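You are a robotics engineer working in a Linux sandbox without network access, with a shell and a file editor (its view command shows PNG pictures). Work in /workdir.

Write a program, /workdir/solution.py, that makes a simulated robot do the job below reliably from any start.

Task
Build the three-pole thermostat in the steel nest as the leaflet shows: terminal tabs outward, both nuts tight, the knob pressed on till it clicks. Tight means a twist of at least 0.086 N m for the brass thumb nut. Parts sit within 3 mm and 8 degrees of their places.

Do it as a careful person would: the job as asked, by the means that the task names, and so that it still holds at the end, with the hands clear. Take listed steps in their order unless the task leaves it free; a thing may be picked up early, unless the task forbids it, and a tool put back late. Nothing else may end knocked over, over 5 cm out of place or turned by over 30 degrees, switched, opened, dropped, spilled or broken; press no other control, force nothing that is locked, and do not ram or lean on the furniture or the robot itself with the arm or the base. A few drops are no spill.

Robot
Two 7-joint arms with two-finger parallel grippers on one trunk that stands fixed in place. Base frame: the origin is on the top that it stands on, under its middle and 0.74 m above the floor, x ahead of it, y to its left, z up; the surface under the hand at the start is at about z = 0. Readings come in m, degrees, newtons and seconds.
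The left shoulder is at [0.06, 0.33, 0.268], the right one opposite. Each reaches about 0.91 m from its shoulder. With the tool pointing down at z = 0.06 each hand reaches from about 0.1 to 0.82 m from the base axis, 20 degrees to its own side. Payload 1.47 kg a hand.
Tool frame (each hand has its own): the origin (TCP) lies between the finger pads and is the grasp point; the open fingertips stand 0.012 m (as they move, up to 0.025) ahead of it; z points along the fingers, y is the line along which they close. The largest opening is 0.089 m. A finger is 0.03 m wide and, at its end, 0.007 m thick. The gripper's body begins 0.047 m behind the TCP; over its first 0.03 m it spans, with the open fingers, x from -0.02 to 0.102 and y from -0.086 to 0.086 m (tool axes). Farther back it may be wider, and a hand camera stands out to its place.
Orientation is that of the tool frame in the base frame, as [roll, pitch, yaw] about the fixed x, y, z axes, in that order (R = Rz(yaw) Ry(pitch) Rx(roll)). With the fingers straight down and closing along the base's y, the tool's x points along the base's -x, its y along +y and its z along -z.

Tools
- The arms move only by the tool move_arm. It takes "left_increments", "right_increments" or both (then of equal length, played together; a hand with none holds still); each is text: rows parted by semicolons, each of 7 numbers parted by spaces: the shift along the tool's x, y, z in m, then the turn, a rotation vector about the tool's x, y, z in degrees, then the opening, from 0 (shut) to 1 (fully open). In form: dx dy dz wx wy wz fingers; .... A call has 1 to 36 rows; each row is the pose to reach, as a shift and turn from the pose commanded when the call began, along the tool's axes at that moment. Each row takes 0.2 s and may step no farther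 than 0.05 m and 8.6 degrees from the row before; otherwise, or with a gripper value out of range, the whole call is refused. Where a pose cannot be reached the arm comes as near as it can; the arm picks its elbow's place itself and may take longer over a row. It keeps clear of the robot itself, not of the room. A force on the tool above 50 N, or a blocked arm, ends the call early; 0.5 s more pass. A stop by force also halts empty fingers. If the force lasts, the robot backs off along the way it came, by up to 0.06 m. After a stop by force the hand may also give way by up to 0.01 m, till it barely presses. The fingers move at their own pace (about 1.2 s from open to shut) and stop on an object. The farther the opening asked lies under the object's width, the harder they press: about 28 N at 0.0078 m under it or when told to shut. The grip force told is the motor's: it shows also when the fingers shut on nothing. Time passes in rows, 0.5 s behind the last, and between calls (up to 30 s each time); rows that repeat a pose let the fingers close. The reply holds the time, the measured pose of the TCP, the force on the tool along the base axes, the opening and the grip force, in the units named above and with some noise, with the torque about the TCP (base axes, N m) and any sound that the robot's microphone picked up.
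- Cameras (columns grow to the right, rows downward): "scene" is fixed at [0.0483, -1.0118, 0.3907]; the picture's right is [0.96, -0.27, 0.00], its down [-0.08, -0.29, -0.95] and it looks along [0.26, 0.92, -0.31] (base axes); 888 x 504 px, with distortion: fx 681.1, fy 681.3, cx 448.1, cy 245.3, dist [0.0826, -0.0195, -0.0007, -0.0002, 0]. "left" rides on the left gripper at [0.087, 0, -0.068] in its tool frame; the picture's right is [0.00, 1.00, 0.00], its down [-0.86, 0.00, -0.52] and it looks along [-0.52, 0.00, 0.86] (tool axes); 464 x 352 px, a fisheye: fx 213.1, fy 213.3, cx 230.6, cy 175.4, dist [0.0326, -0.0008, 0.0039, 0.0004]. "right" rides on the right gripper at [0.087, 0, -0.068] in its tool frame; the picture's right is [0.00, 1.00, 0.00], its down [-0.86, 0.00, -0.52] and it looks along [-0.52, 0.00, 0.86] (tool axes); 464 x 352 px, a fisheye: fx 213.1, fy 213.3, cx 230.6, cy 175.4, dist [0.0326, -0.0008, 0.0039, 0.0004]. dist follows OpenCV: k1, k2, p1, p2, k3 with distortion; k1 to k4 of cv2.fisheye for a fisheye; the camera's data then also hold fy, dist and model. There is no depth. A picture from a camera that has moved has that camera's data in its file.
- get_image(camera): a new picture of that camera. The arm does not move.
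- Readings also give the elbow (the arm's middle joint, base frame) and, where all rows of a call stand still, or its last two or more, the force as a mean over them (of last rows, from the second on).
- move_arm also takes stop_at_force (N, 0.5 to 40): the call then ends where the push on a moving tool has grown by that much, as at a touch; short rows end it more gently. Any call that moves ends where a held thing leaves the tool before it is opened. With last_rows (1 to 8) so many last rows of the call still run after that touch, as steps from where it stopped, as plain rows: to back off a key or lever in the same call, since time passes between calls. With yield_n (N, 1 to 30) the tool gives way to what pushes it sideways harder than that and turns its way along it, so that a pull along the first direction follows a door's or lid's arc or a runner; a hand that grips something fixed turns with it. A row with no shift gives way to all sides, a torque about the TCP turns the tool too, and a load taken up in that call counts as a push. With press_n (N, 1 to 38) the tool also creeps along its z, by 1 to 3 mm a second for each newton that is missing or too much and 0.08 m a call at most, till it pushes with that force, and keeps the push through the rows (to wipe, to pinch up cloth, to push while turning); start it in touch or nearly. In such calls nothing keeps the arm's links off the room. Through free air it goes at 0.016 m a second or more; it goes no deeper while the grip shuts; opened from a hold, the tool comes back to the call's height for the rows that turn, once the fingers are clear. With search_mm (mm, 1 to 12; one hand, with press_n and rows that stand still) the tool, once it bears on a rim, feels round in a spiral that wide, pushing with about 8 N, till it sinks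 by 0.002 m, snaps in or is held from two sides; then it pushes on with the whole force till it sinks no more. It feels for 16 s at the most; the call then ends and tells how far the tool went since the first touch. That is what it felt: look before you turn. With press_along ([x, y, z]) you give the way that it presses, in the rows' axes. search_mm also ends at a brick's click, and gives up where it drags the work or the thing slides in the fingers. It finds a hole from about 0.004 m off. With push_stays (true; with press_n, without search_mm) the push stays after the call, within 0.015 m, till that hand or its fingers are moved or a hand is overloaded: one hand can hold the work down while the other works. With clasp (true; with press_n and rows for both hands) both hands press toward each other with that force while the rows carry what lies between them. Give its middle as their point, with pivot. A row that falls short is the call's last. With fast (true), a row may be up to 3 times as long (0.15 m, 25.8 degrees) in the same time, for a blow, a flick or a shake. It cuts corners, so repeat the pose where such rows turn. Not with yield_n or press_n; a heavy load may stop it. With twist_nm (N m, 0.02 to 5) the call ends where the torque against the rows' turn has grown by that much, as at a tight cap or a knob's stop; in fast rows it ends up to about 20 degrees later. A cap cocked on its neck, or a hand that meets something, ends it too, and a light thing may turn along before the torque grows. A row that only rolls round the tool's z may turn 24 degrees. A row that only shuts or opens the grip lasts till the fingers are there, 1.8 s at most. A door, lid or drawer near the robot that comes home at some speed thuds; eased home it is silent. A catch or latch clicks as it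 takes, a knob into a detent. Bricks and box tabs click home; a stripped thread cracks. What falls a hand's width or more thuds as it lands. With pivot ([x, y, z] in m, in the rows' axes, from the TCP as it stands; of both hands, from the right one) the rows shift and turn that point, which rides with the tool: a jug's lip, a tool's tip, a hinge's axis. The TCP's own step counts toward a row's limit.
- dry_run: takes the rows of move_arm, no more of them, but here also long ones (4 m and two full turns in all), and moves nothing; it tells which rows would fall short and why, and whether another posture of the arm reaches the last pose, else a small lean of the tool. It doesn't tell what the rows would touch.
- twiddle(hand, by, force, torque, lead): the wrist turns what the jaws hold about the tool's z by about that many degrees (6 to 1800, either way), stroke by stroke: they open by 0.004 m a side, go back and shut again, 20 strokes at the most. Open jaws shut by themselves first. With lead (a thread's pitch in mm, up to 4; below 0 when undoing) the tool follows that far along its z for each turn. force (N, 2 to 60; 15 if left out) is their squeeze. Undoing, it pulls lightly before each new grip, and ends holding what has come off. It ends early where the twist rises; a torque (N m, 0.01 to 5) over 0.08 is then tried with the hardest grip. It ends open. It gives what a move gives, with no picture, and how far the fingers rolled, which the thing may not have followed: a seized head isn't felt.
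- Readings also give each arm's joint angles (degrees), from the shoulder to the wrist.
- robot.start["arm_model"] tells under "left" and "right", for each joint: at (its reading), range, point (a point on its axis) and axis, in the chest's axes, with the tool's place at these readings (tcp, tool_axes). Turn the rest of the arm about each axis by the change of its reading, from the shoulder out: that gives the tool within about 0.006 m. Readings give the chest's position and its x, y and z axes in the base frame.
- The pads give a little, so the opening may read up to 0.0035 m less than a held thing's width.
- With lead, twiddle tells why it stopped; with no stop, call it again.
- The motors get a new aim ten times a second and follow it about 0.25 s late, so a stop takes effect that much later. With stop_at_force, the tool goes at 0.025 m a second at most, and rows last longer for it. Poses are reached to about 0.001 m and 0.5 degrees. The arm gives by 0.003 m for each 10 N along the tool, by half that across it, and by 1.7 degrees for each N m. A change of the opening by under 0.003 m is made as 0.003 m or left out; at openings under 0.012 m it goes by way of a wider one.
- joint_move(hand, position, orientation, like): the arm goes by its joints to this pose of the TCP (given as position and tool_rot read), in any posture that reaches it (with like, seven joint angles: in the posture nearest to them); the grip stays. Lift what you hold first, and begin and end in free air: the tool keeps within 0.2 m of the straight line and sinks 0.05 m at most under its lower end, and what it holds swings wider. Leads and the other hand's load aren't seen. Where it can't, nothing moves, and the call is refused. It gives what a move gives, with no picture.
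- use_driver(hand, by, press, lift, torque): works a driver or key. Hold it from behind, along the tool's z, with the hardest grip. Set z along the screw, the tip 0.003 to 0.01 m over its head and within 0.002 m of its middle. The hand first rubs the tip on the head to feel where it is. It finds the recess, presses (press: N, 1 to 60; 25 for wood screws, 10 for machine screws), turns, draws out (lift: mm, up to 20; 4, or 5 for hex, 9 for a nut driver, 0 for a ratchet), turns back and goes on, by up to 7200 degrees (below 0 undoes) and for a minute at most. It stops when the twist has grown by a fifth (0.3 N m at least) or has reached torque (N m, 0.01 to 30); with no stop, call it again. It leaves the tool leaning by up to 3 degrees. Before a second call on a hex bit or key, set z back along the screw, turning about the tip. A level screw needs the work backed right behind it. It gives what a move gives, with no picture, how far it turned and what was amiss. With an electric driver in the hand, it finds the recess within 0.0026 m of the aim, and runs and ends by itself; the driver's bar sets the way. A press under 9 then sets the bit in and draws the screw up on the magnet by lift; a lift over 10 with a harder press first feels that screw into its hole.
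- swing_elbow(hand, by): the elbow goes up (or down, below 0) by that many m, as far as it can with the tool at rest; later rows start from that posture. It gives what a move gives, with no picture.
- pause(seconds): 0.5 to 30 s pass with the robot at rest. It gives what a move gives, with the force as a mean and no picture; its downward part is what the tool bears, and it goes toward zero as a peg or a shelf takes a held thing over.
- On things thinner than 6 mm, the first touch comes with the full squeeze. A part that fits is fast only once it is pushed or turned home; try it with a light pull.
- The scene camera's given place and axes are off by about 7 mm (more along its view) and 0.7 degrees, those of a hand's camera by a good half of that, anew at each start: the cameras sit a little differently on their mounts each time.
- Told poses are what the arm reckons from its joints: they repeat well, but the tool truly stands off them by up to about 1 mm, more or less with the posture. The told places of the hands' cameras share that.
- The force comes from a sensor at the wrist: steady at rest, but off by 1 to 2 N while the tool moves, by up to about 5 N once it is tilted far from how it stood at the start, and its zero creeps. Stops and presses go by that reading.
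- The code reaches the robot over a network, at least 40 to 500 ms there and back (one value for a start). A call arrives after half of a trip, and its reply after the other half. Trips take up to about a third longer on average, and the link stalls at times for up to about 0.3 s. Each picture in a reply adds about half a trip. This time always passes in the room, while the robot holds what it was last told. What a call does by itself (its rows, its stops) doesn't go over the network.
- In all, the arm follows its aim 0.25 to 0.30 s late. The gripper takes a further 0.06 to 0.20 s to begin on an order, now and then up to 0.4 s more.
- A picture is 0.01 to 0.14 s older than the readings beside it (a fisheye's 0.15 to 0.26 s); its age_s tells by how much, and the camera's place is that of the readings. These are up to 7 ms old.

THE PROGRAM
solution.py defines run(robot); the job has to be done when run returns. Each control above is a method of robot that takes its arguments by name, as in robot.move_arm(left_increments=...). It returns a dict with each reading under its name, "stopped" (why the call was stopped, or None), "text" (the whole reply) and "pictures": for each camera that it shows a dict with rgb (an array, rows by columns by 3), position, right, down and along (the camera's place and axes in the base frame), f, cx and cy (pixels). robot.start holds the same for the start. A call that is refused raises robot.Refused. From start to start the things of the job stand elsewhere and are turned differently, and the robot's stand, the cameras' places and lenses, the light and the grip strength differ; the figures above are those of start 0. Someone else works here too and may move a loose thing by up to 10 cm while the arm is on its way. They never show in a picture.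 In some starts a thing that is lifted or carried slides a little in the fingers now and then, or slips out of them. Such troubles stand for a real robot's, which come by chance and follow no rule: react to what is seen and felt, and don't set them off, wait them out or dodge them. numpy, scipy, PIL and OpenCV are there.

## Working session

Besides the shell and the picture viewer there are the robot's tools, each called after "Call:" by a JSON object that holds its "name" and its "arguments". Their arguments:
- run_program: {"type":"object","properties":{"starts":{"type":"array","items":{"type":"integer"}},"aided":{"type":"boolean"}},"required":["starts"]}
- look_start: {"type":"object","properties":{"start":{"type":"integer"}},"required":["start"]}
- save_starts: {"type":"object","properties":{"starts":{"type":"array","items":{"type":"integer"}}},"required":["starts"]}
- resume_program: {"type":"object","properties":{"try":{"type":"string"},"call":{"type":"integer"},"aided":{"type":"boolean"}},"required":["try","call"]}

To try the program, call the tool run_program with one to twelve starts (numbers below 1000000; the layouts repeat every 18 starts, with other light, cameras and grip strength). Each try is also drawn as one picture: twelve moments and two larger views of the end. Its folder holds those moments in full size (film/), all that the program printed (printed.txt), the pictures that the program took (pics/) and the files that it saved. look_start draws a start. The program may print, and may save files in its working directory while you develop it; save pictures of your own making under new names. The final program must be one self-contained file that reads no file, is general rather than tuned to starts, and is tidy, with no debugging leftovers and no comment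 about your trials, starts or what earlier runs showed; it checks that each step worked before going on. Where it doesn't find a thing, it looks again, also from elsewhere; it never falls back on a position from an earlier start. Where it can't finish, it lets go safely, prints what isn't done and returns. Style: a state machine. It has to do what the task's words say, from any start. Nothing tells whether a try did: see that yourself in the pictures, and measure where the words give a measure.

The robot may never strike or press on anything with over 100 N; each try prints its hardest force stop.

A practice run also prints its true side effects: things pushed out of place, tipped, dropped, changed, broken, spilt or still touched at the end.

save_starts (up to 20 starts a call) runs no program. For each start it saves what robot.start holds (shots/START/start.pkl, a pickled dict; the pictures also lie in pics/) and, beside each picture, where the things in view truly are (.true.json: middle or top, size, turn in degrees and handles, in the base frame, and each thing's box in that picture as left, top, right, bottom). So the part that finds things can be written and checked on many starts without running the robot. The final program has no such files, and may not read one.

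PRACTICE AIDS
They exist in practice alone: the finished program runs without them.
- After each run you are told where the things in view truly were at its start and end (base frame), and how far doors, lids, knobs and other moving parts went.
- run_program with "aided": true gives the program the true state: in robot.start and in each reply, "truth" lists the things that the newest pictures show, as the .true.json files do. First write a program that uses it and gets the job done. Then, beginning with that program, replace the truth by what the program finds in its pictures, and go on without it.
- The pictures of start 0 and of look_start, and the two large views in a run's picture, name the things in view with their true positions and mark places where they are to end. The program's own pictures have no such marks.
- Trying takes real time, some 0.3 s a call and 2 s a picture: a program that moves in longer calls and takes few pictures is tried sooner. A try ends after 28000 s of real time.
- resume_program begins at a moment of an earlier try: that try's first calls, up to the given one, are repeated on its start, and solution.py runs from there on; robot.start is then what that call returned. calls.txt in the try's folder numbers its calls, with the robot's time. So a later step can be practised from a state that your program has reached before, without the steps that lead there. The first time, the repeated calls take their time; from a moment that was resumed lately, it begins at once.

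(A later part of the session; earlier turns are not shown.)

Call:
{"name": "run_program", "arguments": {"starts": [114,129,117,144,149,154,152,120,122,119,121,123], "aided": false}}

```text
start 114: the program ran to its end; ended at 1204 s after 519 calls; force stops 0; side effects: none; picture: runs/031_start114/film.png
truly, at the start (base frame, m): ceramic switch body middle [0.474, -0.125, 0.036], turned 63.0 degrees; brass terminal middle [0.227, 0.11, 0.013], turned -131.0 degrees; brass terminal middle [0.2, 0.075, 0.013], turned -126.0 degrees; brass terminal middle [0.174, 0.039, 0.013], turned -121.0 degrees; brass terminal middle [0.264, 0.083, 0.013], turned -131.0 degrees; brass terminal middle [0.237, 0.047, 0.013], turned -126.0 degrees; brass terminal middle [0.21, 0.012, 0.013], turned -121.0 degrees; contact bridge middle [0.4, 0.075, 0.02], turned -65.0 degrees; contact bridge middle [0.416, 0.034, 0.02], turned -69.0 degrees; contact bridge middle [0.432, -0.007, 0.02], turned -73.0 degrees; pusher yoke middle [0.527, -0.571, 0.005], turned 1.0 degrees; sensor capsule middle [0.503, -0.392, 0.008], turned -79.0 degrees; spindle bracket middle [0.173, -0.442, 0.016], turned 24.0 degrees; brass thumb nut middle [0.396, -0.264, 0.005], turned -45.0 degrees; brass thumb nut middle [0.293, -0.371, 0.005], turned -34.0 degrees; dial knob middle [0.34, -0.311, 0.01], turned 10.0 degrees
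truly, at the end (base frame, m): ceramic switch body middle [0.38, -0.15, 0.048], turned 90.0 degrees; brass terminal middle [0.356, -0.131, 0.029], turned -90.0 degrees; brass terminal middle [0.356, -0.15, 0.029], turned -90.0 degrees; brass terminal middle [0.404, -0.169, 0.029], turned 90.0 degrees; brass terminal middle [0.356, -0.169, 0.029], turned -91.0 degrees; brass terminal middle [0.404, -0.15, 0.029], turned 90.0 degrees; contact bridge middle [0.38, -0.15, 0.036], turned -90.0 degrees; contact bridge middle [0.38, -0.169, 0.035], turned -90.0 degrees; contact bridge middle [0.38, -0.131, 0.035], turned -90.0 degrees; pusher yoke middle [0.38, -0.15, 0.055], turned 90.0 degrees; sensor capsule middle [0.382, -0.15, 0.064], turned -90.0 degrees; spindle bracket middle [0.38, -0.15, 0.084], turned 90.0 degrees; brass thumb nut middle [0.38, -0.185, 0.081], turned -8.0 degrees; brass thumb nut middle [0.38, -0.115, 0.081], turned 46.0 degrees; dial knob middle [0.38, -0.15, 0.097], turned 11.0 degrees
carry: stopped in row 6 (left hand): the held thing left the tool; the commanded pose is now the measured one
The thermostat is built.

start 129: the program ran to its end; ended at 1442 s after 557 calls; force stops 0; side effects: none; picture: runs/031_start129/film.png
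truly, at the start (base frame, m): ceramic switch body middle [0.839, -0.09, 0.036], turned 129.0 degrees; brass terminal middle [0.643, 0.054, 0.013], turned 166.0 degrees; brass terminal middle [0.6, 0.062, 0.013], turned 171.0 degrees; brass terminal middle [0.556, 0.069, 0.013], turned 176.0 degrees; brass terminal middle [0.635, 0.008, 0.013], turned 166.0 degrees; brass terminal middle [0.592, 0.016, 0.013], turned 171.0 degrees; brass terminal middle [0.548, 0.024, 0.013], turned 176.0 degrees; contact bridge middle [0.598, -0.128, 0.02], turned -147.0 degrees; contact bridge middle [0.56, -0.15, 0.02], turned -151.0 degrees; contact bridge middle [0.522, -0.172, 0.02], turned -155.0 degrees; pusher yoke middle [0.323, 0.164, 0.005], turned -68.0 degrees; sensor capsule middle [0.262, -0.113, 0.008], turned 92.0 degrees; spindle bracket middle [0.245, 0.0, 0.016], turned 6.0 degrees; brass thumb nut middle [0.135, 0.068, 0.005], turned 117.0 degrees; brass thumb nut middle [0.078, -0.217, 0.005], turned -53.0 degrees; dial knob middle [0.158, 0.237, 0.01], turned -149.0 degrees
truly, at the end (base frame, m): ceramic switch body middle [0.4, -0.03, 0.048], turned -180.0 degrees; brass terminal middle [0.381, -0.054, 0.029], turned 0.0 degrees; brass terminal middle [0.419, -0.006, 0.029], turned -180.0 degrees; brass terminal middle [0.419, -0.053, 0.029], turned 0.0 degrees; brass terminal middle [0.4, -0.006, 0.029], turned -180.0 degrees; brass terminal middle [0.4, -0.054, 0.029], turned 0.0 degrees; brass terminal middle [0.381, -0.006, 0.029], turned -180.0 degrees; contact bridge middle [0.381, -0.03, 0.035], turned -179.0 degrees; contact bridge middle [0.419, -0.029, 0.035], turned -179.0 degrees; contact bridge middle [0.4, -0.03, 0.036], turned -180.0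 degrees; pusher yoke middle [0.4, -0.029, 0.055], turned 0.0 degrees; sensor capsule middle [0.4, -0.032, 0.064], turned -179.0 degrees; spindle bracket middle [0.4, -0.029, 0.084], turned 0.0 degrees; brass thumb nut middle [0.365, -0.03, 0.081], turned 76.0 degrees; brass thumb nut middle [0.435, -0.03, 0.081], turned 22.0 degrees; dial knob middle [0.4, -0.029, 0.097], turned 107.0 degrees
grasp: the fingers did not get hold of the yoke
The thermostat is built.

start 117: the program ran to its end; ended at 1423 s after 537 calls; force stops 0; side effects: none; picture: runs/031_start117/film.png
truly, at the start (base frame, m): ceramic switch body middle [0.327, 0.418, 0.036], turned -55.0 degrees; brass terminal middle [0.261, 0.274, 0.013], turned -101.0 degrees; brass terminal middle [0.255, 0.23, 0.013], turned -96.0 degrees; brass terminal middle [0.25, 0.186, 0.013], turned -91.0 degrees; brass terminal middle [0.306, 0.268, 0.013], turned -101.0 degrees; brass terminal middle [0.301, 0.224, 0.013], turned -96.0 degrees; brass terminal middle [0.295, 0.18, 0.013], turned -91.0 degrees; contact bridge middle [0.582, 0.242, 0.02], turned -95.0 degrees; contact bridge middle [0.576, 0.199, 0.02], turned -99.0 degrees; contact bridge middle [0.57, 0.155, 0.02], turned -103.0 degrees; pusher yoke middle [0.258, 0.014, 0.005], turned 126.0 degrees; sensor capsule middle [0.35, -0.15, 0.008], turned -137.0 degrees; spindle bracket middle [0.521, -0.143, 0.016], turned 34.0 degrees; brass thumb nut middle [0.254, -0.341, 0.005], turned -17.0 degrees; brass thumb nut middle [0.442, -0.271, 0.005], turned 130.0 degrees; dial knob middle [0.377, 0.092, 0.01], turned 179.0 degrees
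truly, at the end (base frame, m): ceramic switch body middle [0.38, 0.0, 0.048], turned -90.0 degrees; brass terminal middle [0.404, 0.001, 0.029], turned 90.0 degrees; brass terminal middle [0.356, -0.019, 0.029], turned -90.0 degrees; brass terminal middle [0.356, 0.0, 0.029], turned -90.0 degrees; brass terminal middle [0.356, 0.019, 0.029], turned -90.0 degrees; brass terminal middle [0.404, 0.019, 0.029], turned 88.0 degrees; contact bridge middle [0.379, 0.019, 0.035], turned -90.0 degrees; contact bridge middle [0.38, -0.019, 0.035], turned -90.0 degrees; contact bridge middle [0.38, 0.001, 0.036], turned -90.0 degrees; pusher yoke middle [0.38, 0.0, 0.055], turned 90.0 degrees; sensor capsule middle [0.383, 0.0, 0.064], turned -89.0 degrees; spindle bracket middle [0.38, 0.0, 0.084], turned 90.0 degrees; brass thumb nut middle [0.38, 0.035, 0.081], turned -123.0 degrees; brass thumb nut middle [0.38, -0.035, 0.081], turned 139.0 degrees; dial knob middle [0.38, 0.0, 0.097], turned 180.0 degrees; terminal tray middle [0.278, 0.227, 0.007], turned -97.0 degrees
The thermostat is built.

start 144: the program ran to its end; ended at 1257 s after 514 calls; force stops 0; side effects: none; picture: runs/031_start144/film.png
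truly, at the start (base frame, m): ceramic switch body middle [0.222, 0.233, 0.036], turned -124.0 degrees; brass terminal middle [0.195, 0.076, 0.013], turned -107.0 degrees; brass terminal middle [0.185, 0.032, 0.013], turned -102.0 degrees; brass terminal middle [0.176, -0.011, 0.013], turned -97.0 degrees; brass terminal middle [0.24, 0.065, 0.013], turned -107.0 degrees; brass terminal middle [0.23, 0.022, 0.013], turned -102.0 degrees; brass terminal middle [0.221, -0.021, 0.013], turned -97.0 degrees; contact bridge middle [0.404, 0.064, 0.02], turned -59.0 degrees; contact bridge middle [0.425, 0.025, 0.02], turned -63.0 degrees; contact bridge middle [0.445, -0.013, 0.02], turned -67.0 degrees; pusher yoke middle [0.222, -0.238, 0.005], turned 136.0 degrees; sensor capsule middle [0.492, -0.486, 0.008], turned -2.0 degrees; spindle bracket middle [0.331, -0.487, 0.016], turned -163.0 degrees; brass thumb nut middle [0.334, -0.254, 0.005], turned 84.0 degrees; brass thumb nut middle [0.395, -0.363, 0.005], turned 162.0 degrees; dial knob middle [0.413, -0.23, 0.01], turned 33.0 degrees
truly, at the end (base frame, m): ceramic switch body middle [0.33, -0.15, 0.048], turned 90.0 degrees; brass terminal middle [0.306, -0.151, 0.029], turned -91.0 degrees; brass terminal middle [0.306, -0.132, 0.029], turned -90.0 degrees; brass terminal middle [0.354, -0.151, 0.029], turned 90.0 degrees; brass terminal middle [0.354, -0.169, 0.029], turned 89.0 degrees; brass terminal middle [0.354, -0.131, 0.029], turned 90.0 degrees; brass terminal middle [0.307, -0.17, 0.029], turned -91.0 degrees; contact bridge middle [0.33, -0.17, 0.035], turned -90.0 degrees; contact bridge middle [0.331, -0.131, 0.035], turned -90.0 degrees; contact bridge middle [0.33, -0.151, 0.036],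 turned -90.0 degrees; pusher yoke middle [0.33, -0.15, 0.055], turned -89.0 degrees; sensor capsule middle [0.332, -0.15, 0.064], turned -88.0 degrees; spindle bracket middle [0.33, -0.15, 0.084], turned -90.0 degrees; brass thumb nut middle [0.33, -0.115, 0.081], turned 55.0 degrees; brass thumb nut middle [0.33, -0.185, 0.081], turned -176.0 degrees; dial knob middle [0.33, -0.15, 0.097], turned 3.0 degrees
The thermostat is built.

start 149: the program ran to its end; ended at 61 s after 25 calls; force stops 0; side effects: pressed on tp bench with the arm or base; picture: runs/031_start149/film.png
truly, at the start (base frame, m): ceramic switch body middle [0.157, -0.187, 0.036], turned 30.0 degrees; brass terminal middle [0.267, -0.093, 0.013], turned 1.0 degrees; brass terminal middle [0.311, -0.089, 0.013], turned 6.0 degrees; brass terminal middle [0.356, -0.085, 0.013], turned 11.0 degrees; brass terminal middle [0.263, -0.047, 0.013], turned 1.0 degrees; brass terminal middle [0.307, -0.043, 0.013], turned 6.0 degrees; brass terminal middle [0.351, -0.039, 0.013], turned 11.0 degrees; contact bridge middle [0.249, 0.144, 0.02], turned 30.0 degrees; contact bridge middle [0.288, 0.165, 0.02], turned 26.0 degrees; contact bridge middle [0.327, 0.185, 0.02], turned 22.0 degrees; pusher yoke middle [0.455, 0.124, 0.005], turned 65.0 degrees; sensor capsule middle [0.54, -0.114, 0.008], turned -56.0 degrees; spindle bracket middle [0.79, 0.02, 0.016], turned 52.0 degrees; brass thumb nut middle [0.79, -0.087, 0.005], turned -128.0 degrees; brass thumb nut middle [0.599, 0.034, 0.005], turned -89.0 degrees; dial knob middle [0.697, -0.135, 0.01], turned -13.0 degrees
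truly, at the end (base frame, m): ceramic switch body middle [0.157, -0.187, 0.036], turned 30.0 degrees; brass terminal middle [0.267, -0.093, 0.013], turned 1.0 degrees; brass terminal middle [0.311, -0.089, 0.013], turned 6.0 degrees; brass terminal middle [0.356, -0.085, 0.013], turned 11.0 degrees; brass terminal middle [0.263, -0.047, 0.013], turned 1.0 degrees; brass terminal middle [0.307, -0.043, 0.013], turned 6.0 degrees; brass terminal middle [0.351, -0.039, 0.013], turned 11.0 degrees; contact bridge middle [0.249, 0.144, 0.02], turned 30.0 degrees; contact bridge middle [0.288, 0.165, 0.02], turned 26.0 degrees; contact bridge middle [0.327, 0.185, 0.02], turned 22.0 degrees; pusher yoke middle [0.455, 0.124, 0.005], turned 65.0 degrees; sensor capsule middle [0.54, -0.114, 0.008], turned -56.0 degrees; spindle bracket middle [0.79, 0.02, 0.016], turned 52.0 degrees; brass thumb nut middle [0.79, -0.087, 0.005], turned -128.0 degrees; brass thumb nut middle [0.599, 0.034, 0.005], turned -89.0 degrees; dial knob middle [0.697, -0.135, 0.01], turned -13.0 degrees
orient: stopped in row 16 (left hand): the arm was blocked (upper arm on something outside); the commanded pose is now the measured one
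Not done: switch body, terminal 1, terminal 2, terminal 3, terminal 4, terminal 5, terminal 6, bridge 1, bridge 2, bridge 3, yoke, capsule, bracket, nut 1, nut 2, knob

start 154: the program ran to its end; ended at 1595 s after 576 calls; force stops 0; side effects: none; picture: runs/031_start154/film.png
truly, at the start (base frame, m): ceramic switch body middle [0.261, 0.398, 0.036], turned 5.0 degrees; brass terminal middle [0.187, 0.227, 0.013], turned -124.0 degrees; brass terminal middle [0.164, 0.189, 0.013], turned -119.0 degrees; brass terminal middle [0.142, 0.15, 0.013], turned -114.0 degrees; brass terminal middle [0.226, 0.204, 0.013], turned -124.0 degrees; brass terminal middle [0.204, 0.165, 0.013], turned -119.0 degrees; brass terminal middle [0.182, 0.127, 0.013], turned -114.0 degrees; contact bridge middle [0.406, 0.295, 0.02], turned -86.0 degrees; contact bridge middle [0.406, 0.251, 0.02], turned -90.0 degrees; contact bridge middle [0.407, 0.207, 0.02], turned -94.0 degrees; pusher yoke middle [0.411, 0.066, 0.005], turned 161.0 degrees; sensor capsule middle [0.346, -0.15, 0.008], turned -18.0 degrees; spindle bracket middle [0.267, -0.444, 0.016], turned 98.0 degrees; brass thumb nut middle [0.363, -0.259, 0.005], turned -142.0 degrees; brass thumb nut middle [0.447, -0.159, 0.005], turned -44.0 degrees; dial knob middle [0.214, -0.201, 0.01], turned 20.0 degrees
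truly, at the end (base frame, m): ceramic switch body middle [0.33, 0.0, 0.048], turned 90.0 degrees; brass terminal middle [0.305, 0.001, 0.029], turned -90.0 degrees; brass terminal middle [0.354, 0.001, 0.029], turned 90.0 degrees; brass terminal middle [0.306, -0.019, 0.029], turned -90.0 degrees; brass terminal middle [0.306, 0.02, 0.029], turned -90.0 degrees; brass terminal middle [0.354, 0.02, 0.029], turned 90.0 degrees; contact bridge middle [0.33, 0.0, 0.036], turned -90.0 degrees; contact bridge middle [0.33, -0.019, 0.035], turned -90.0 degrees; contact bridge middle [0.329, 0.019, 0.035], turned -90.0 degrees; pusher yoke middle [0.33, 0.0, 0.055], turned 90.0 degrees; sensor capsule middle [0.332, 0.0, 0.064], turned -89.0 degrees; spindle bracket middle [0.33, 0.0, 0.084], turned 90.0 degrees; brass thumb nut middle [0.33, 0.035, 0.081], turned -2.0 degrees; brass thumb nut middle [0.33, -0.035, 0.081], turned -36.0 degrees; dial knob middle [0.33, 0.0, 0.097], turned 50.0 degrees; bridge tray middle [0.406, 0.251, 0.007], turned -89.0 degrees
The thermostat is built.

start 152: the program ran to its end; ended at 1308 s after 492 calls; force stops 0; side effects: none; picture: runs/031_start152/film.png
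truly, at the start (base frame, m): ceramic switch body middle [0.251, 0.313, 0.036], turned 69.0 degrees; brass terminal middle [0.223, 0.186, 0.013], turned -94.0 degrees; brass terminal middle [0.223, 0.142, 0.013], turned -89.0 degrees; brass terminal middle [0.223, 0.098, 0.013], turned -84.0 degrees; brass terminal middle [0.269, 0.186, 0.013], turned -94.0 degrees; brass terminal middle [0.269, 0.142, 0.013], turned -89.0 degrees; brass terminal middle [0.269, 0.098, 0.013], turned -84.0 degrees; contact bridge middle [0.465, 0.111, 0.02], turned -97.0 degrees; contact bridge middle [0.457, 0.068, 0.02], turned -101.0 degrees; contact bridge middle [0.449, 0.025, 0.02], turned -105.0 degrees; pusher yoke middle [0.193, -0.062, 0.005], turned -11.0 degrees; sensor capsule middle [0.44, -0.123, 0.008], turned 165.0 degrees; spindle bracket middle [0.078, -0.126, 0.016], turned -127.0 degrees; brass thumb nut middle [0.381, -0.47, 0.005], turned -69.0 degrees; brass thumb nut middle [0.281, -0.355, 0.005], turned -170.0 degrees; dial knob middle [0.386, -0.304, 0.01], turned -157.0 degrees
truly, at the end (base frame, m): ceramic switch body middle [0.33, -0.1, 0.048], turned 90.0 degrees; brass terminal middle [0.354, -0.1, 0.029], turned 90.0 degrees; brass terminal middle [0.355, -0.119, 0.029], turned 90.0 degrees; brass terminal middle [0.306, -0.119, 0.029], turned -90.0 degrees; brass terminal middle [0.307, -0.1, 0.029], turned -90.0 degrees; brass terminal middle [0.307, -0.082, 0.029], turned -90.0 degrees; brass terminal middle [0.355, -0.081, 0.029], turned 90.0 degrees; contact bridge middle [0.33, -0.119, 0.035], turned -90.0 degrees; contact bridge middle [0.331, -0.081, 0.035], turned -90.0 degrees; contact bridge middle [0.331, -0.1, 0.036], turned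 -90.0 degrees; pusher yoke middle [0.331, -0.1, 0.055], turned -90.0 degrees; sensor capsule middle [0.333, -0.1, 0.064], turned -89.0 degrees; spindle bracket middle [0.33, -0.1, 0.084], turned -91.0 degrees; brass thumb nut middle [0.33, -0.135, 0.081], turned 40.0 degrees; brass thumb nut middle [0.33, -0.065, 0.081], turned 82.0 degrees; dial knob middle [0.33, -0.1, 0.097], turned -126.0 degrees
The thermostat is built.

start 120: the program ran to its end; ended at 1337 s after 495 calls; force stops 0; side effects: none; picture: runs/031_start120/film.png
truly, at the start (base frame, m): ceramic switch body middle [0.472, 0.012, 0.036], turned 59.0 degrees; brass terminal middle [0.141, 0.13, 0.013], turned -93.0 degrees; brass terminal middle [0.142, 0.086, 0.013], turned -88.0 degrees; brass terminal middle [0.143, 0.041, 0.013], turned -83.0 degrees; brass terminal middle [0.187, 0.131, 0.013], turned -93.0 degrees; brass terminal middle [0.188, 0.087, 0.013], turned -88.0 degrees; brass terminal middle [0.189, 0.042, 0.013], turned -83.0 degrees; contact bridge middle [0.313, 0.258, 0.02], turned -67.0 degrees; contact bridge middle [0.328, 0.217, 0.02], turned -71.0 degrees; contact bridge middle [0.343, 0.176, 0.02], turned -75.0 degrees; pusher yoke middle [0.419, -0.237, 0.005], turned -173.0 degrees; sensor capsule middle [0.452, -0.126, 0.008], turned -87.0 degrees; spindle bracket middle [0.25, -0.301, 0.016], turned 156.0 degrees; brass thumb nut middle [0.299, -0.134, 0.005], turned 139.0 degrees; brass thumb nut middle [0.062, -0.155, 0.005], turned -123.0 degrees; dial knob middle [0.23, -0.216, 0.01], turned -100.0 degrees
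truly, at the end (base frame, m): ceramic switch body middle [0.33, -0.05, 0.048], turned 90.0 degrees; brass terminal middle [0.305, -0.05, 0.029], turned -90.0 degrees; brass terminal middle [0.305, -0.031, 0.029], turned -90.0 degrees; brass terminal middle [0.305, -0.069, 0.029], turned -90.0 degrees; contact bridge middle [0.329, -0.03, 0.035], turned -90.0 degrees; contact bridge middle [0.33, -0.068, 0.035], turned -90.0 degrees; contact bridge middle [0.33, -0.049, 0.036], turned -90.0 degrees; pusher yoke middle [0.329, -0.049, 0.055], turned -90.0 degrees; sensor capsule middle [0.331, -0.049, 0.064], turned -89.0 degrees; spindle bracket middle [0.33, -0.049, 0.084], turned -90.0 degrees; brass thumb nut middle [0.33, -0.085, 0.081], turned 131.0 degrees; brass thumb nut middle [0.33, -0.015, 0.081], turned -77.0 degrees; dial knob middle [0.33, -0.049, 0.097], turned 155.0 degrees
The thermostat is built.

start 122: the program ran to its end; ended at 1338 s after 520 calls; force stops 0; side effects: none; picture: runs/031_start122/film.png
truly, at the start (base frame, m): ceramic switch body middle [0.09, 0.184, 0.036], turned -30.0 degrees; brass terminal middle [0.224, 0.181, 0.013], turned -94.0 degrees; brass terminal middle [0.224, 0.136, 0.013], turned -89.0 degrees; brass terminal middle [0.224, 0.092, 0.013], turned -84.0 degrees; brass terminal middle [0.27, 0.181, 0.013], turned -94.0 degrees; brass terminal middle [0.27, 0.136, 0.013], turned -89.0 degrees; brass terminal middle [0.27, 0.092, 0.013], turned -84.0 degrees; contact bridge middle [0.397, 0.219, 0.02], turned -86.0 degrees; contact bridge middle [0.397, 0.175, 0.02], turned -90.0 degrees; contact bridge middle [0.398, 0.131, 0.02], turned -94.0 degrees; pusher yoke middle [0.254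, -0.484, 0.005], turned -19.0 degrees; sensor capsule middle [0.166, -0.19, 0.008], turned 50.0 degrees; spindle bracket middle [0.385, -0.046, 0.016], turned -18.0 degrees; brass thumb nut middle [0.337, -0.219, 0.005], turned 100.0 degrees; brass thumb nut middle [0.359, -0.288, 0.005], turned 46.0 degrees; dial knob middle [0.464, -0.458, 0.01], turned -122.0 degrees
truly, at the end (base frame, m): ceramic switch body middle [0.28, -0.05, 0.048], turned -90.0 degrees; brass terminal middle [0.256, -0.05, 0.029], turned -90.0 degrees; brass terminal middle [0.304, -0.069, 0.029], turned 90.0 degrees; brass terminal middle [0.304, -0.031, 0.029], turned 89.0 degrees; brass terminal middle [0.304, -0.05, 0.029], turned 90.0 degrees; brass terminal middle [0.256, -0.031, 0.029], turned -90.0 degrees; brass terminal middle [0.256, -0.069, 0.029], turned -90.0 degrees; contact bridge middle [0.28, -0.031, 0.035], turned -89.0 degrees; contact bridge middle [0.28, -0.069, 0.035], turned -90.0 degrees; contact bridge middle [0.28, -0.05, 0.036], turned -90.0 degrees; pusher yoke middle [0.28, -0.05, 0.055], turned 91.0 degrees; sensor capsule middle [0.282, -0.05, 0.064], turned -87.0 degrees; spindle bracket middle [0.28, -0.05, 0.084], turned -90.0 degrees; brass thumb nut middle [0.28, -0.085, 0.081], turned 91.0 degrees; brass thumb nut middle [0.28, -0.015, 0.081], turned 53.0 degrees; dial knob middle [0.28, -0.05, 0.097], turned -2.0 degrees
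The thermostat is built.

start 119: the program ran to its end; ended at 1295 s after 531 calls; force stops 0; side effects: none; picture: runs/031_start119/film.png
truly, at the start (base frame, m): ceramic switch body middle [0.271, 0.311, 0.036], turned 81.0 degrees; brass terminal middle [0.143, 0.109, 0.013], turned -86.0 degrees; brass terminal middle [0.149, 0.065, 0.013], turned -81.0 degrees; brass terminal middle [0.155, 0.021, 0.013], turned -76.0 degrees; brass terminal middle [0.188, 0.115, 0.013], turned -86.0 degrees; brass terminal middle [0.194, 0.071, 0.013], turned -81.0 degrees; brass terminal middle [0.2, 0.027, 0.013], turned -76.0 degrees; contact bridge middle [0.419, 0.173, 0.02], turned -113.0 degrees; contact bridge middle [0.4, 0.134, 0.02], turned -117.0 degrees; contact bridge middle [0.38, 0.094, 0.02], turned -121.0 degrees; pusher yoke middle [0.162, -0.066, 0.005], turned -22.0 degrees; sensor capsule middle [0.483, -0.415, 0.008], turned -137.0 degrees; spindle bracket middle [0.431, -0.085, 0.016], turned -3.0 degrees; brass thumb nut middle [0.418, -0.163, 0.005], turned -73.0 degrees; brass thumb nut middle [0.154, -0.455, 0.005], turned 43.0 degrees; dial knob middle [0.235, -0.154, 0.01], turned 51.0 degrees
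truly, at the end (base frame, m): ceramic switch body middle [0.33, -0.05, 0.048], turned 90.0 degrees; brass terminal middle [0.306, -0.05, 0.029], turned -90.0 degrees; brass terminal middle [0.353, -0.049, 0.029], turned 90.0 degrees; brass terminal middle [0.354, -0.068, 0.029], turned 90.0 degrees; brass terminal middle [0.305, -0.03, 0.029], turned -90.0 degrees; brass terminal middle [0.306, -0.069, 0.029], turned -90.0 degrees; contact bridge middle [0.329, -0.03, 0.035], turned -90.0 degrees; contact bridge middle [0.329, -0.068, 0.035], turned -90.0 degrees; contact bridge middle [0.33, -0.049, 0.036], turned -90.0 degrees; pusher yoke middle [0.329, -0.049, 0.055], turned -90.0 degrees; sensor capsule middle [0.331, -0.049, 0.064], turned -89.0 degrees; spindle bracket middle [0.33, -0.05, 0.084], turned 90.0 degrees; brass thumb nut middle [0.33, -0.085, 0.081], turned -70.0 degrees; brass thumb nut middle [0.33, -0.015, 0.081], turned -33.0 degrees; dial knob middle [0.33, -0.05, 0.097], turned 66.0 degrees
The thermostat is built.

start 121: the program ran to its end; ended at 1384 s after 507 calls; force stops 0; side effects: none; picture: runs/031_start121/film.png
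truly, at the start (base frame, m): ceramic switch body middle [0.629, 0.371, 0.036], turned 1.0 degrees; brass terminal middle [0.283, 0.254, 0.013], turned -130.0 degrees; brass terminal middle [0.257, 0.218, 0.013], turned -125.0 degrees; brass terminal middle [0.23, 0.183, 0.013], turned -120.0 degrees; brass terminal middle [0.32, 0.227, 0.013], turned -130.0 degrees; brass terminal middle [0.294, 0.191, 0.013], turned -125.0 degrees; brass terminal middle [0.267, 0.155, 0.013], turned -120.0 degrees; contact bridge middle [0.484, 0.283, 0.02], turned -101.0 degrees; contact bridge middle [0.473, 0.24, 0.02], turned -105.0 degrees; contact bridge middle [0.462, 0.198, 0.02], turned -109.0 degrees; pusher yoke middle [0.473, -0.222, 0.005], turned -137.0 degrees; sensor capsule middle [0.218, -0.186, 0.008], turned -57.0 degrees; spindle bracket middle [0.576, -0.277, 0.016], turned -48.0 degrees; brass thumb nut middle [0.54, -0.056, 0.005], turned 145.0 degrees; brass thumb nut middle [0.502, -0.116, 0.005], turned -151.0 degrees; dial knob middle [0.406, -0.364, 0.01], turned 176.0 degrees
truly, at the end (base frame, m): ceramic switch body middle [0.38, 0.05, 0.048], turned -90.0 degrees; brass terminal middle [0.356, 0.05, 0.029], turned -90.0 degrees; brass terminal middle [0.404, 0.051, 0.029], turned 90.0 degrees; brass terminal middle [0.356, 0.031, 0.029], turned -90.0 degrees; brass terminal middle [0.356, 0.069, 0.029], turned -90.0 degrees; brass terminal middle [0.404, 0.07, 0.029], turned 90.0 degrees; brass terminal middle [0.404, 0.032, 0.029], turned 90.0 degrees; contact bridge middle [0.379, 0.069, 0.035], turned -90.0 degrees; contact bridge middle [0.38, 0.031, 0.035], turned -90.0 degrees; contact bridge middle [0.38, 0.051, 0.036], turned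 -89.0 degrees; pusher yoke middle [0.38, 0.051, 0.055], turned -89.0 degrees; sensor capsule middle [0.382, 0.05, 0.064], turned -89.0 degrees; spindle bracket middle [0.38, 0.05, 0.084], turned 90.0 degrees; brass thumb nut middle [0.38, 0.085, 0.081], turned 58.0 degrees; brass thumb nut middle [0.38, 0.015, 0.081], turned -146.0 degrees; dial knob middle [0.38, 0.05, 0.097], turned -122.0 degrees
carry: stopped in row 6 (left hand): the held thing left the tool; the commanded pose is now the measured one
The thermostat is built.

start 123: the program ran to its end; ended at 1269 s after 459 calls; force stops 0; side effects: none; picture: runs/031_start123/film.png
truly, at the start (base frame, m): ceramic switch body middle [0.322, 0.293, 0.036], turned 26.0 degrees; brass terminal middle [0.271, 0.147, 0.013], turned -112.0 degrees; brass terminal middle [0.257, 0.105, 0.013], turned -107.0 degrees; brass terminal middle [0.243, 0.063, 0.013], turned -102.0 degrees; brass terminal middle [0.315, 0.133, 0.013], turned -112.0 degrees; brass terminal middle [0.301, 0.091, 0.013], turned -107.0 degrees; brass terminal middle [0.287, 0.049, 0.013], turned -102.0 degrees; contact bridge middle [0.465, 0.037, 0.02], turned -99.0 degrees; contact bridge middle [0.456, -0.006, 0.02], turned -103.0 degrees; contact bridge middle [0.447, -0.049, 0.02], turned -107.0 degrees; pusher yoke middle [0.365, -0.39, 0.005], turned -10.0 degrees; sensor capsule middle [0.345, -0.277, 0.008], turned -85.0 degrees; spindle bracket middle [0.483, -0.29, 0.016], turned -131.0 degrees; brass thumb nut middle [0.514, -0.58, 0.005], turned -120.0 degrees; brass thumb nut middle [0.592, -0.391, 0.005], turned -170.0 degrees; dial knob middle [0.29, -0.47, 0.01], turned 30.0 degrees
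truly, at the end (base frame, m): ceramic switch body middle [0.38, -0.15, 0.048], turned -90.0 degrees; brass terminal middle [0.356, -0.15, 0.029], turned -90.0 degrees; brass terminal middle [0.404, -0.15, 0.029], turned 90.0 degrees; brass terminal middle [0.404, -0.13, 0.029], turned 90.0 degrees; brass terminal middle [0.405, -0.169, 0.029], turned 90.0 degrees; brass terminal middle [0.356, -0.131, 0.029], turned -90.0 degrees; brass terminal middle [0.356, -0.169, 0.029], turned -90.0 degrees; contact bridge middle [0.38, -0.131, 0.035], turned -89.0 degrees; contact bridge middle [0.381, -0.169, 0.035], turned -90.0 degrees; contact bridge middle [0.381, -0.149, 0.036], turned -90.0 degrees; pusher yoke middle [0.38, -0.15, 0.055], turned 91.0 degrees; sensor capsule middle [0.383, -0.15, 0.064], turned -89.0 degrees; spindle bracket middle [0.381, -0.15, 0.084], turned -90.0 degrees; brass thumb nut middle [0.38, -0.115, 0.081], turned -70.0 degrees; brass thumb nut middle [0.38, -0.185, 0.081], turned 172.0 degrees; dial knob middle [0.381, -0.15, 0.097], turned 91.0 degrees
The thermostat is built.
```

```bash
cd /workdir; mkdir -p old/v031; cp dev/{kin,devlog,vis,parts,find,kinds,arm,space,steps,bench,job}.py old/v031/; cut -c1-200 runs/031_start149/log.txt | head -40; head -8 runs/031_start117/log.txt | cut -c1-150; python /tmp/stat.py 031 | cut -c1-260 | head -12; ls shots | tr '\n' ' '; grep -l leant runs/031*/log.txt
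```

```text
   0    0.0 == orient switch body
   0    0.0 leaflet 0.70 None
   2    3.8       picture 001_orient wall 5 cpu 2
   4    6.7       picture 002_orient wall 9 cpu 2
   4    6.7 == orient switch body
   4    6.7 leaflet 0.70 None
   6   13.2       picture 003_orient wall 20 cpu 4
   8   17.2       picture 004_orient wall 26 cpu 4
   8   17.2 == orient switch body
   8   17.2 leaflet 0.70 None
   9   27.0       ~ move_arm {} z 459.6 F [-0.4, -0.8, -0.6] w 88.8 ['the left upper arm leant on something, up to 353 N', 'stopped in row 16 (left hand): the arm was blocked (upper arm on something o
   9   27.0 TROUBLE stopped in row 16 (left hand): the arm was blocked (upper arm on something outside); the commanded pose is now the measured one
   9   27.0 == recover switch body
  12   31.4 == orient switch body
  12   31.4 leaflet 0.70 None
  13   40.8       q [ 86. -19. -38.  90. -13. 105. -52.]
  13   40.8       ~ move_arm {} z 469.8 F [0.1, -0.2, -0.3] w 88.8 ['the left upper arm leant on something, up to 28 N']
  15   41.9       picture 005_orient wall 65 cpu 13
  16   45.5       ~ move_arm {} z 459.1 F [0.0, 0.2, -0.1] w 88.8 ['right hand out of reach, approached as far as the arm can: row 11 (row 11: joint 7 at its end (1 is at the shoulder); short by 0.0 m
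  18   46.5       picture 006_orient wall 76 cpu 13
  18   46.5 == orient switch body
  18   46.5 leaflet 0.70 None
  20   54.3       picture 007_orient wall 99 cpu 19
  22   56.2       picture 008_orient wall 103 cpu 19
  22   56.2 == give_up switch body
  22   56.2 == recover switch body
  25   61.2 == withdraw switch body
  25   61.2 == report switch body
   0    0.0 == orient switch body
   0    0.0 leaflet 0.70 None
   2    3.6       picture 001_orient wall 6 cpu 2
   3    6.2       ~ move_arm {} z 457.0 F [0.2, -0.1, -0.2] w 88.8 ['right hand out of reach, approached as far as the arm can: row 6 (row 6: the arm 
   4    6.2       picture 002_orient wall 11 cpu 2
   4    6.2 == orient switch body
   4    6.2 leaflet 0.72 [132.  250.    0.   -0.   -0.    2.5]
   4    6.2 == calibrate switch body
start114 {'search': 2, 'approach': 19, 'align': 18, 'set_down': 1, 'inspect': 1} ['switch body carry@51: stopped in row 6 (left hand): the held thing left the tool; ']
start117 {'approach': 19, 'align': 16, 'set_down': 1, 'inspect': 2} []
start119 {'search': 6, 'approach': 18, 'align': 17, 'set_down': 1} []
start120 {'approach': 18, 'align': 16, 'set_down': 2} []
start121 {'approach': 18, 'align': 18} ['terminal 1 carry@75: stopped in row 6 (left hand): the held thing left the tool; ']
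start122 {'approach': 18, 'align': 17, 'set_down': 2} []
start123 {'search': 6, 'approach': 16, 'align': 18} []
start129 {'search': 2, 'approach': 21, 'align': 16, 'set_down': 3, 'inspect': 1} ['yoke grasp@329: the fingers did not get hold of the yoke']
start144 {'search': 1, 'approach': 18, 'align': 17, 'set_down': 2} []
start149 {} ['switch body orient@9: stopped in row 16 (left hand): the arm was blocked (upper ar']
start152 {'approach': 17, 'align': 16, 'set_down': 1} []
start154 {'search': 7, 'approach': 21, 'align': 16, 'set_down': 5} []
0 1 10 11 12 13 14 15 16 17 2 3 4 5 6 7 8 9 runs/031_start149/log.txt
```

Call:
{"name": "save_starts", "arguments": {"starts": [149,117,114,1005,1023,1041,1059,1077,1095,1113,1131,1149,1167,1185,1203,1221,1239,1257,1275,1293]}}

```text
shots/149: start.pkl, pics/000_scene.true.json, pics/000_right.true.json, pics/000_left.true.json
shots/117: start.pkl, pics/000_scene.true.json, pics/000_right.true.json, pics/000_left.true.json
shots/114: start.pkl, pics/000_scene.true.json, pics/000_right.true.json, pics/000_left.true.json
shots/1005: start.pkl, pics/000_scene.true.json, pics/000_right.true.json, pics/000_left.true.json
shots/1023: start.pkl, pics/000_scene.true.json, pics/000_right.true.json, pics/000_left.true.json
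shots/1041: start.pkl, pics/000_scene.true.json, pics/000_right.true.json, pics/000_left.true.json
shots/1059: start.pkl, pics/000_scene.true.json, pics/000_right.true.json, pics/000_left.true.json
shots/1077: start.pkl, pics/000_scene.true.json, pics/000_right.true.json, pics/000_left.true.json
shots/1095: start.pkl, pics/000_scene.true.json, pics/000_right.true.json, pics/000_left.true.json
shots/1113: start.pkl, pics/000_scene.true.json, pics/000_right.true.json, pics/000_left.true.json
shots/1131: start.pkl, pics/000_scene.true.json, pics/000_right.true.json, pics/000_left.true.json
shots/1149: start.pkl, pics/000_scene.true.json, pics/000_right.true.json, pics/000_left.true.json
shots/1167: start.pkl, pics/000_scene.true.json, pics/000_right.true.json, pics/000_left.true.json
shots/1185: start.pkl, pics/000_scene.true.json, pics/000_right.true.json, pics/000_left.true.json
shots/1203: start.pkl, pics/000_scene.true.json, pics/000_right.true.json, pics/000_left.true.json
shots/1221: start.pkl, pics/000_scene.true.json, pics/000_right.true.json, pics/000_left.true.json
shots/1239: start.pkl, pics/000_scene.true.json, pics/000_right.true.json, pics/000_left.true.json
shots/1257: start.pkl, pics/000_scene.true.json, pics/000_right.true.json, pics/000_left.true.json
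shots/1275: start.pkl, pics/000_scene.true.json, pics/000_right.true.json, pics/000_left.true.json
shots/1293: start.pkl, pics/000_scene.true.json, pics/000_right.true.json, pics/000_left.true.json
```

View /workdir/runs/031_start149/film.png

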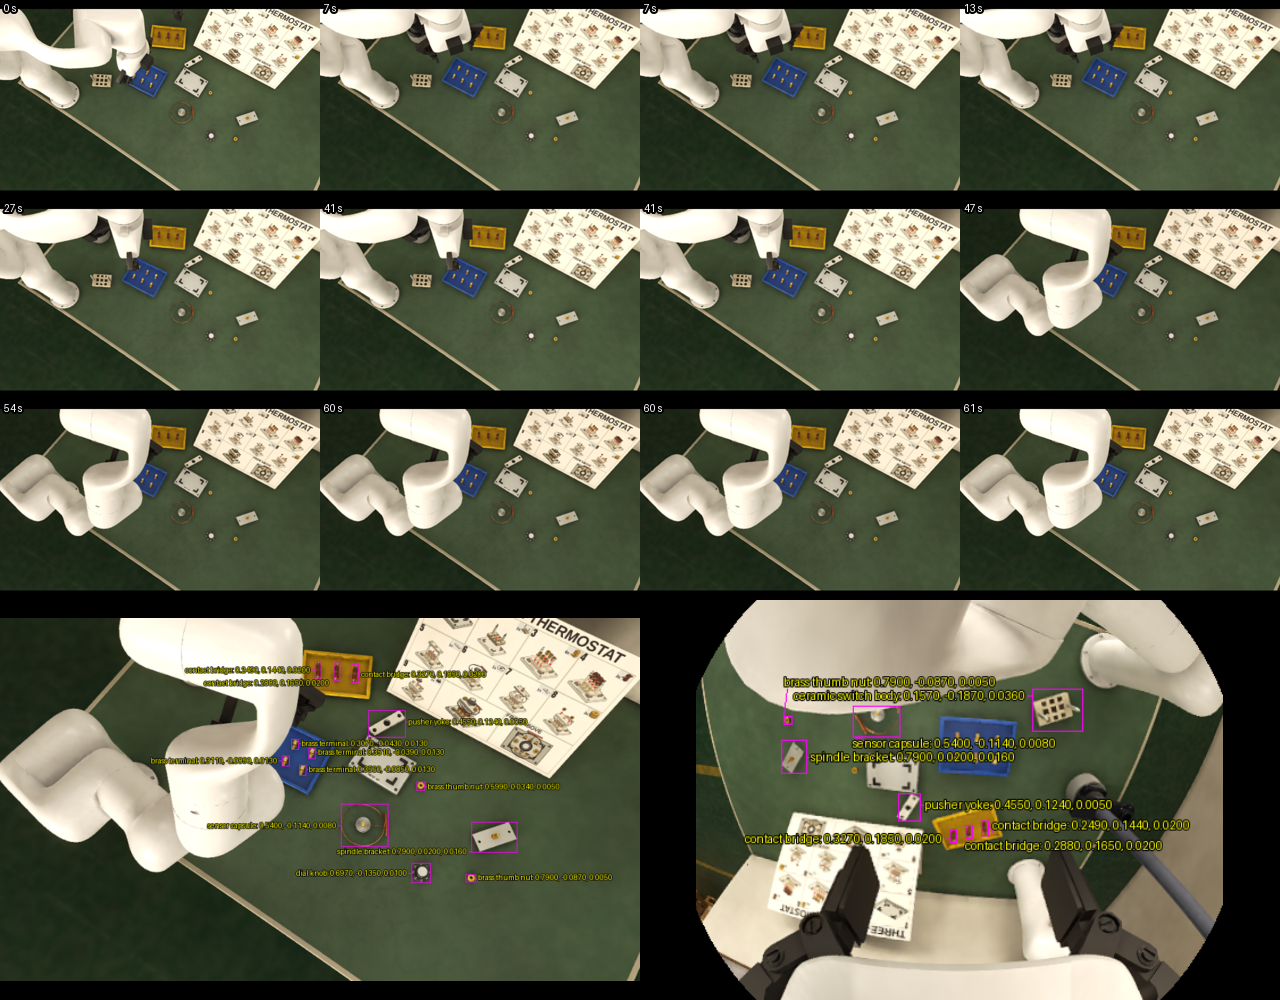

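Call:
{"name": "save_starts", "arguments": {"starts": [2000,2001,2002,2003,2004,2005,2006,2007,2008,2009,2010,2011,2012,2013,2014,2015,2016,2017,2018,2019]}}

```text
shots/2000: start.pkl, pics/000_scene.true.json, pics/000_right.true.json, pics/000_left.true.json
shots/2001: start.pkl, pics/000_scene.true.json, pics/000_right.true.json, pics/000_left.true.json
shots/2002: start.pkl, pics/000_scene.true.json, pics/000_right.true.json, pics/000_left.true.json
shots/2003: start.pkl, pics/000_scene.true.json, pics/000_right.true.json, pics/000_left.true.json
shots/2004: start.pkl, pics/000_scene.true.json, pics/000_right.true.json, pics/000_left.true.json
shots/2005: start.pkl, pics/000_scene.true.json, pics/000_right.true.json, pics/000_left.true.json
shots/2006: start.pkl, pics/000_scene.true.json, pics/000_right.true.json, pics/000_left.true.json
shots/2007: start.pkl, pics/000_scene.true.json, pics/000_right.true.json, pics/000_left.true.json
shots/2008: start.pkl, pics/000_scene.true.json, pics/000_right.true.json, pics/000_left.true.json
shots/2009: start.pkl, pics/000_scene.true.json, pics/000_right.true.json, pics/000_left.true.json
shots/2010: start.pkl, pics/000_scene.true.json, pics/000_right.true.json, pics/000_left.true.json
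shots/2011: start.pkl, pics/000_scene.true.json, pics/000_right.true.json, pics/000_left.true.json
shots/2012: start.pkl, pics/000_scene.true.json, pics/000_right.true.json, pics/000_left.true.json
shots/2013: start.pkl, pics/000_scene.true.json, pics/000_right.true.json, pics/000_left.true.json
shots/2014: start.pkl, pics/000_scene.true.json, pics/000_right.true.json, pics/000_left.true.json
shots/2015: start.pkl, pics/000_scene.true.json, pics/000_right.true.json, pics/000_left.true.json
shots/2016: start.pkl, pics/000_scene.true.json, pics/000_right.true.json, pics/000_left.true.json
shots/2017: start.pkl, pics/000_scene.true.json, pics/000_right.true.json, pics/000_left.true.json
shots/2018: start.pkl, pics/000_scene.true.json, pics/000_right.true.json, pics/000_left.true.json
shots/2019: start.pkl, pics/000_scene.true.json, pics/000_right.true.json, pics/000_left.true.json
```

Call:
{"name": "save_starts", "arguments": {"starts": [2020,2021,2022,2023,2024,2025,2026,2027,2028,2029,2030,2031,2032,2033,2034,2035,2036,2037,2038,2039]}}

```text
shots/2020: start.pkl, pics/000_scene.true.json, pics/000_right.true.json, pics/000_left.true.json
shots/2021: start.pkl, pics/000_scene.true.json, pics/000_right.true.json, pics/000_left.true.json
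shots/2022: start.pkl, pics/000_scene.true.json, pics/000_right.true.json, pics/000_left.true.json
shots/2023: start.pkl, pics/000_scene.true.json, pics/000_right.true.json, pics/000_left.true.json
shots/2024: start.pkl, pics/000_scene.true.json, pics/000_right.true.json, pics/000_left.true.json
shots/2025: start.pkl, pics/000_scene.true.json, pics/000_right.true.json, pics/000_left.true.json
shots/2026: start.pkl, pics/000_scene.true.json, pics/000_right.true.json, pics/000_left.true.json
shots/2027: start.pkl, pics/000_scene.true.json, pics/000_right.true.json, pics/000_left.true.json
shots/2028: start.pkl, pics/000_scene.true.json, pics/000_right.true.json, pics/000_left.true.json
shots/2029: start.pkl, pics/000_scene.true.json, pics/000_right.true.json, pics/000_left.true.json
shots/2030: start.pkl, pics/000_scene.true.json, pics/000_right.true.json, pics/000_left.true.json
shots/2031: start.pkl, pics/000_scene.true.json, pics/000_right.true.json, pics/000_left.true.json
shots/2032: start.pkl, pics/000_scene.true.json, pics/000_right.true.json, pics/000_left.true.json
shots/2033: start.pkl, pics/000_scene.true.json, pics/000_right.true.json, pics/000_left.true.json
shots/2034: start.pkl, pics/000_scene.true.json, pics/000_right.true.json, pics/000_left.true.json
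shots/2035: start.pkl, pics/000_scene.true.json, pics/000_right.true.json, pics/000_left.true.json
shots/2036: start.pkl, pics/000_scene.true.json, pics/000_right.true.json, pics/000_left.true.json
shots/2037: start.pkl, pics/000_scene.true.json, pics/000_right.true.json, pics/000_left.true.json
shots/2038: start.pkl, pics/000_scene.true.json, pics/000_right.true.json, pics/000_left.true.json
shots/2039: start.pkl, pics/000_scene.true.json, pics/000_right.true.json, pics/000_left.true.json
```

Call:
{"name": "save_starts", "arguments": {"starts": [2040,2041,2042,2043,2044,2045,2046,2047,2048,2049,2050,2051,2052,2053,2054,2055,2056,2057,2058,2059]}}

```text
shots/2040: start.pkl, pics/000_scene.true.json, pics/000_right.true.json, pics/000_left.true.json
shots/2041: start.pkl, pics/000_scene.true.json, pics/000_right.true.json, pics/000_left.true.json
shots/2042: start.pkl, pics/000_scene.true.json, pics/000_right.true.json, pics/000_left.true.json
shots/2043: start.pkl, pics/000_scene.true.json, pics/000_right.true.json, pics/000_left.true.json
shots/2044: start.pkl, pics/000_scene.true.json, pics/000_right.true.json, pics/000_left.true.json
shots/2045: start.pkl, pics/000_scene.true.json, pics/000_right.true.json, pics/000_left.true.json
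shots/2046: start.pkl, pics/000_scene.true.json, pics/000_right.true.json, pics/000_left.true.json
shots/2047: start.pkl, pics/000_scene.true.json, pics/000_right.true.json, pics/000_left.true.json
shots/2048: start.pkl, pics/000_scene.true.json, pics/000_right.true.json, pics/000_left.true.json
shots/2049: start.pkl, pics/000_scene.true.json, pics/000_right.true.json, pics/000_left.true.json
shots/2050: start.pkl, pics/000_scene.true.json, pics/000_right.true.json, pics/000_left.true.json
shots/2051: start.pkl, pics/000_scene.true.json, pics/000_right.true.json, pics/000_left.true.json
shots/2052: start.pkl, pics/000_scene.true.json, pics/000_right.true.json, pics/000_left.true.json
shots/2053: start.pkl, pics/000_scene.true.json, pics/000_right.true.json, pics/000_left.true.json
shots/2054: start.pkl, pics/000_scene.true.json, pics/000_right.true.json, pics/000_left.true.json
shots/2055: start.pkl, pics/000_scene.true.json, pics/000_right.true.json, pics/000_left.true.json
shots/2056: start.pkl, pics/000_scene.true.json, pics/000_right.true.json, pics/000_left.true.json
shots/2057: start.pkl, pics/000_scene.true.json, pics/000_right.true.json, pics/000_left.true.json
shots/2058: start.pkl, pics/000_scene.true.json, pics/000_right.true.json, pics/000_left.true.json
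shots/2059: start.pkl, pics/000_scene.true.json, pics/000_right.true.json, pics/000_left.true.json
```

Call:
{"name": "save_starts", "arguments": {"starts": [2060,2061,2062,2063,2064,2065,2066,2067,2068,2069,2070,2071,2073,2075,2091,2093,2109,2111,2127,2129]}}

```text
shots/2060: start.pkl, pics/000_scene.true.json, pics/000_right.true.json, pics/000_left.true.json
shots/2061: start.pkl, pics/000_scene.true.json, pics/000_right.true.json, pics/000_left.true.json
shots/2062: start.pkl, pics/000_scene.true.json, pics/000_right.true.json, pics/000_left.true.json
shots/2063: start.pkl, pics/000_scene.true.json, pics/000_right.true.json, pics/000_left.true.json
shots/2064: start.pkl, pics/000_scene.true.json, pics/000_right.true.json, pics/000_left.true.json
shots/2065: start.pkl, pics/000_scene.true.json, pics/000_right.true.json, pics/000_left.true.json
shots/2066: start.pkl, pics/000_scene.true.json, pics/000_right.true.json, pics/000_left.true.json
shots/2067: start.pkl, pics/000_scene.true.json, pics/000_right.true.json, pics/000_left.true.json
shots/2068: start.pkl, pics/000_scene.true.json, pics/000_right.true.json, pics/000_left.true.json
shots/2069: start.pkl, pics/000_scene.true.json, pics/000_right.true.json, pics/000_left.true.json
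shots/2070: start.pkl, pics/000_scene.true.json, pics/000_right.true.json, pics/000_left.true.json
shots/2071: start.pkl, pics/000_scene.true.json, pics/000_right.true.json, pics/000_left.true.json
shots/2073: start.pkl, pics/000_scene.true.json, pics/000_right.true.json, pics/000_left.true.json
shots/2075: start.pkl, pics/000_scene.true.json, pics/000_right.true.json, pics/000_left.true.json
shots/2091: start.pkl, pics/000_scene.true.json, pics/000_right.true.json, pics/000_left.true.json
shots/2093: start.pkl, pics/000_scene.true.json, pics/000_right.true.json, pics/000_left.true.json
shots/2109: start.pkl, pics/000_scene.true.json, pics/000_right.true.json, pics/000_left.true.json
shots/2111: start.pkl, pics/000_scene.true.json, pics/000_right.true.json, pics/000_left.true.json
shots/2127: start.pkl, pics/000_scene.true.json, pics/000_right.true.json, pics/000_left.true.json
shots/2129: start.pkl, pics/000_scene.true.json, pics/000_right.true.json, pics/000_left.true.json
```

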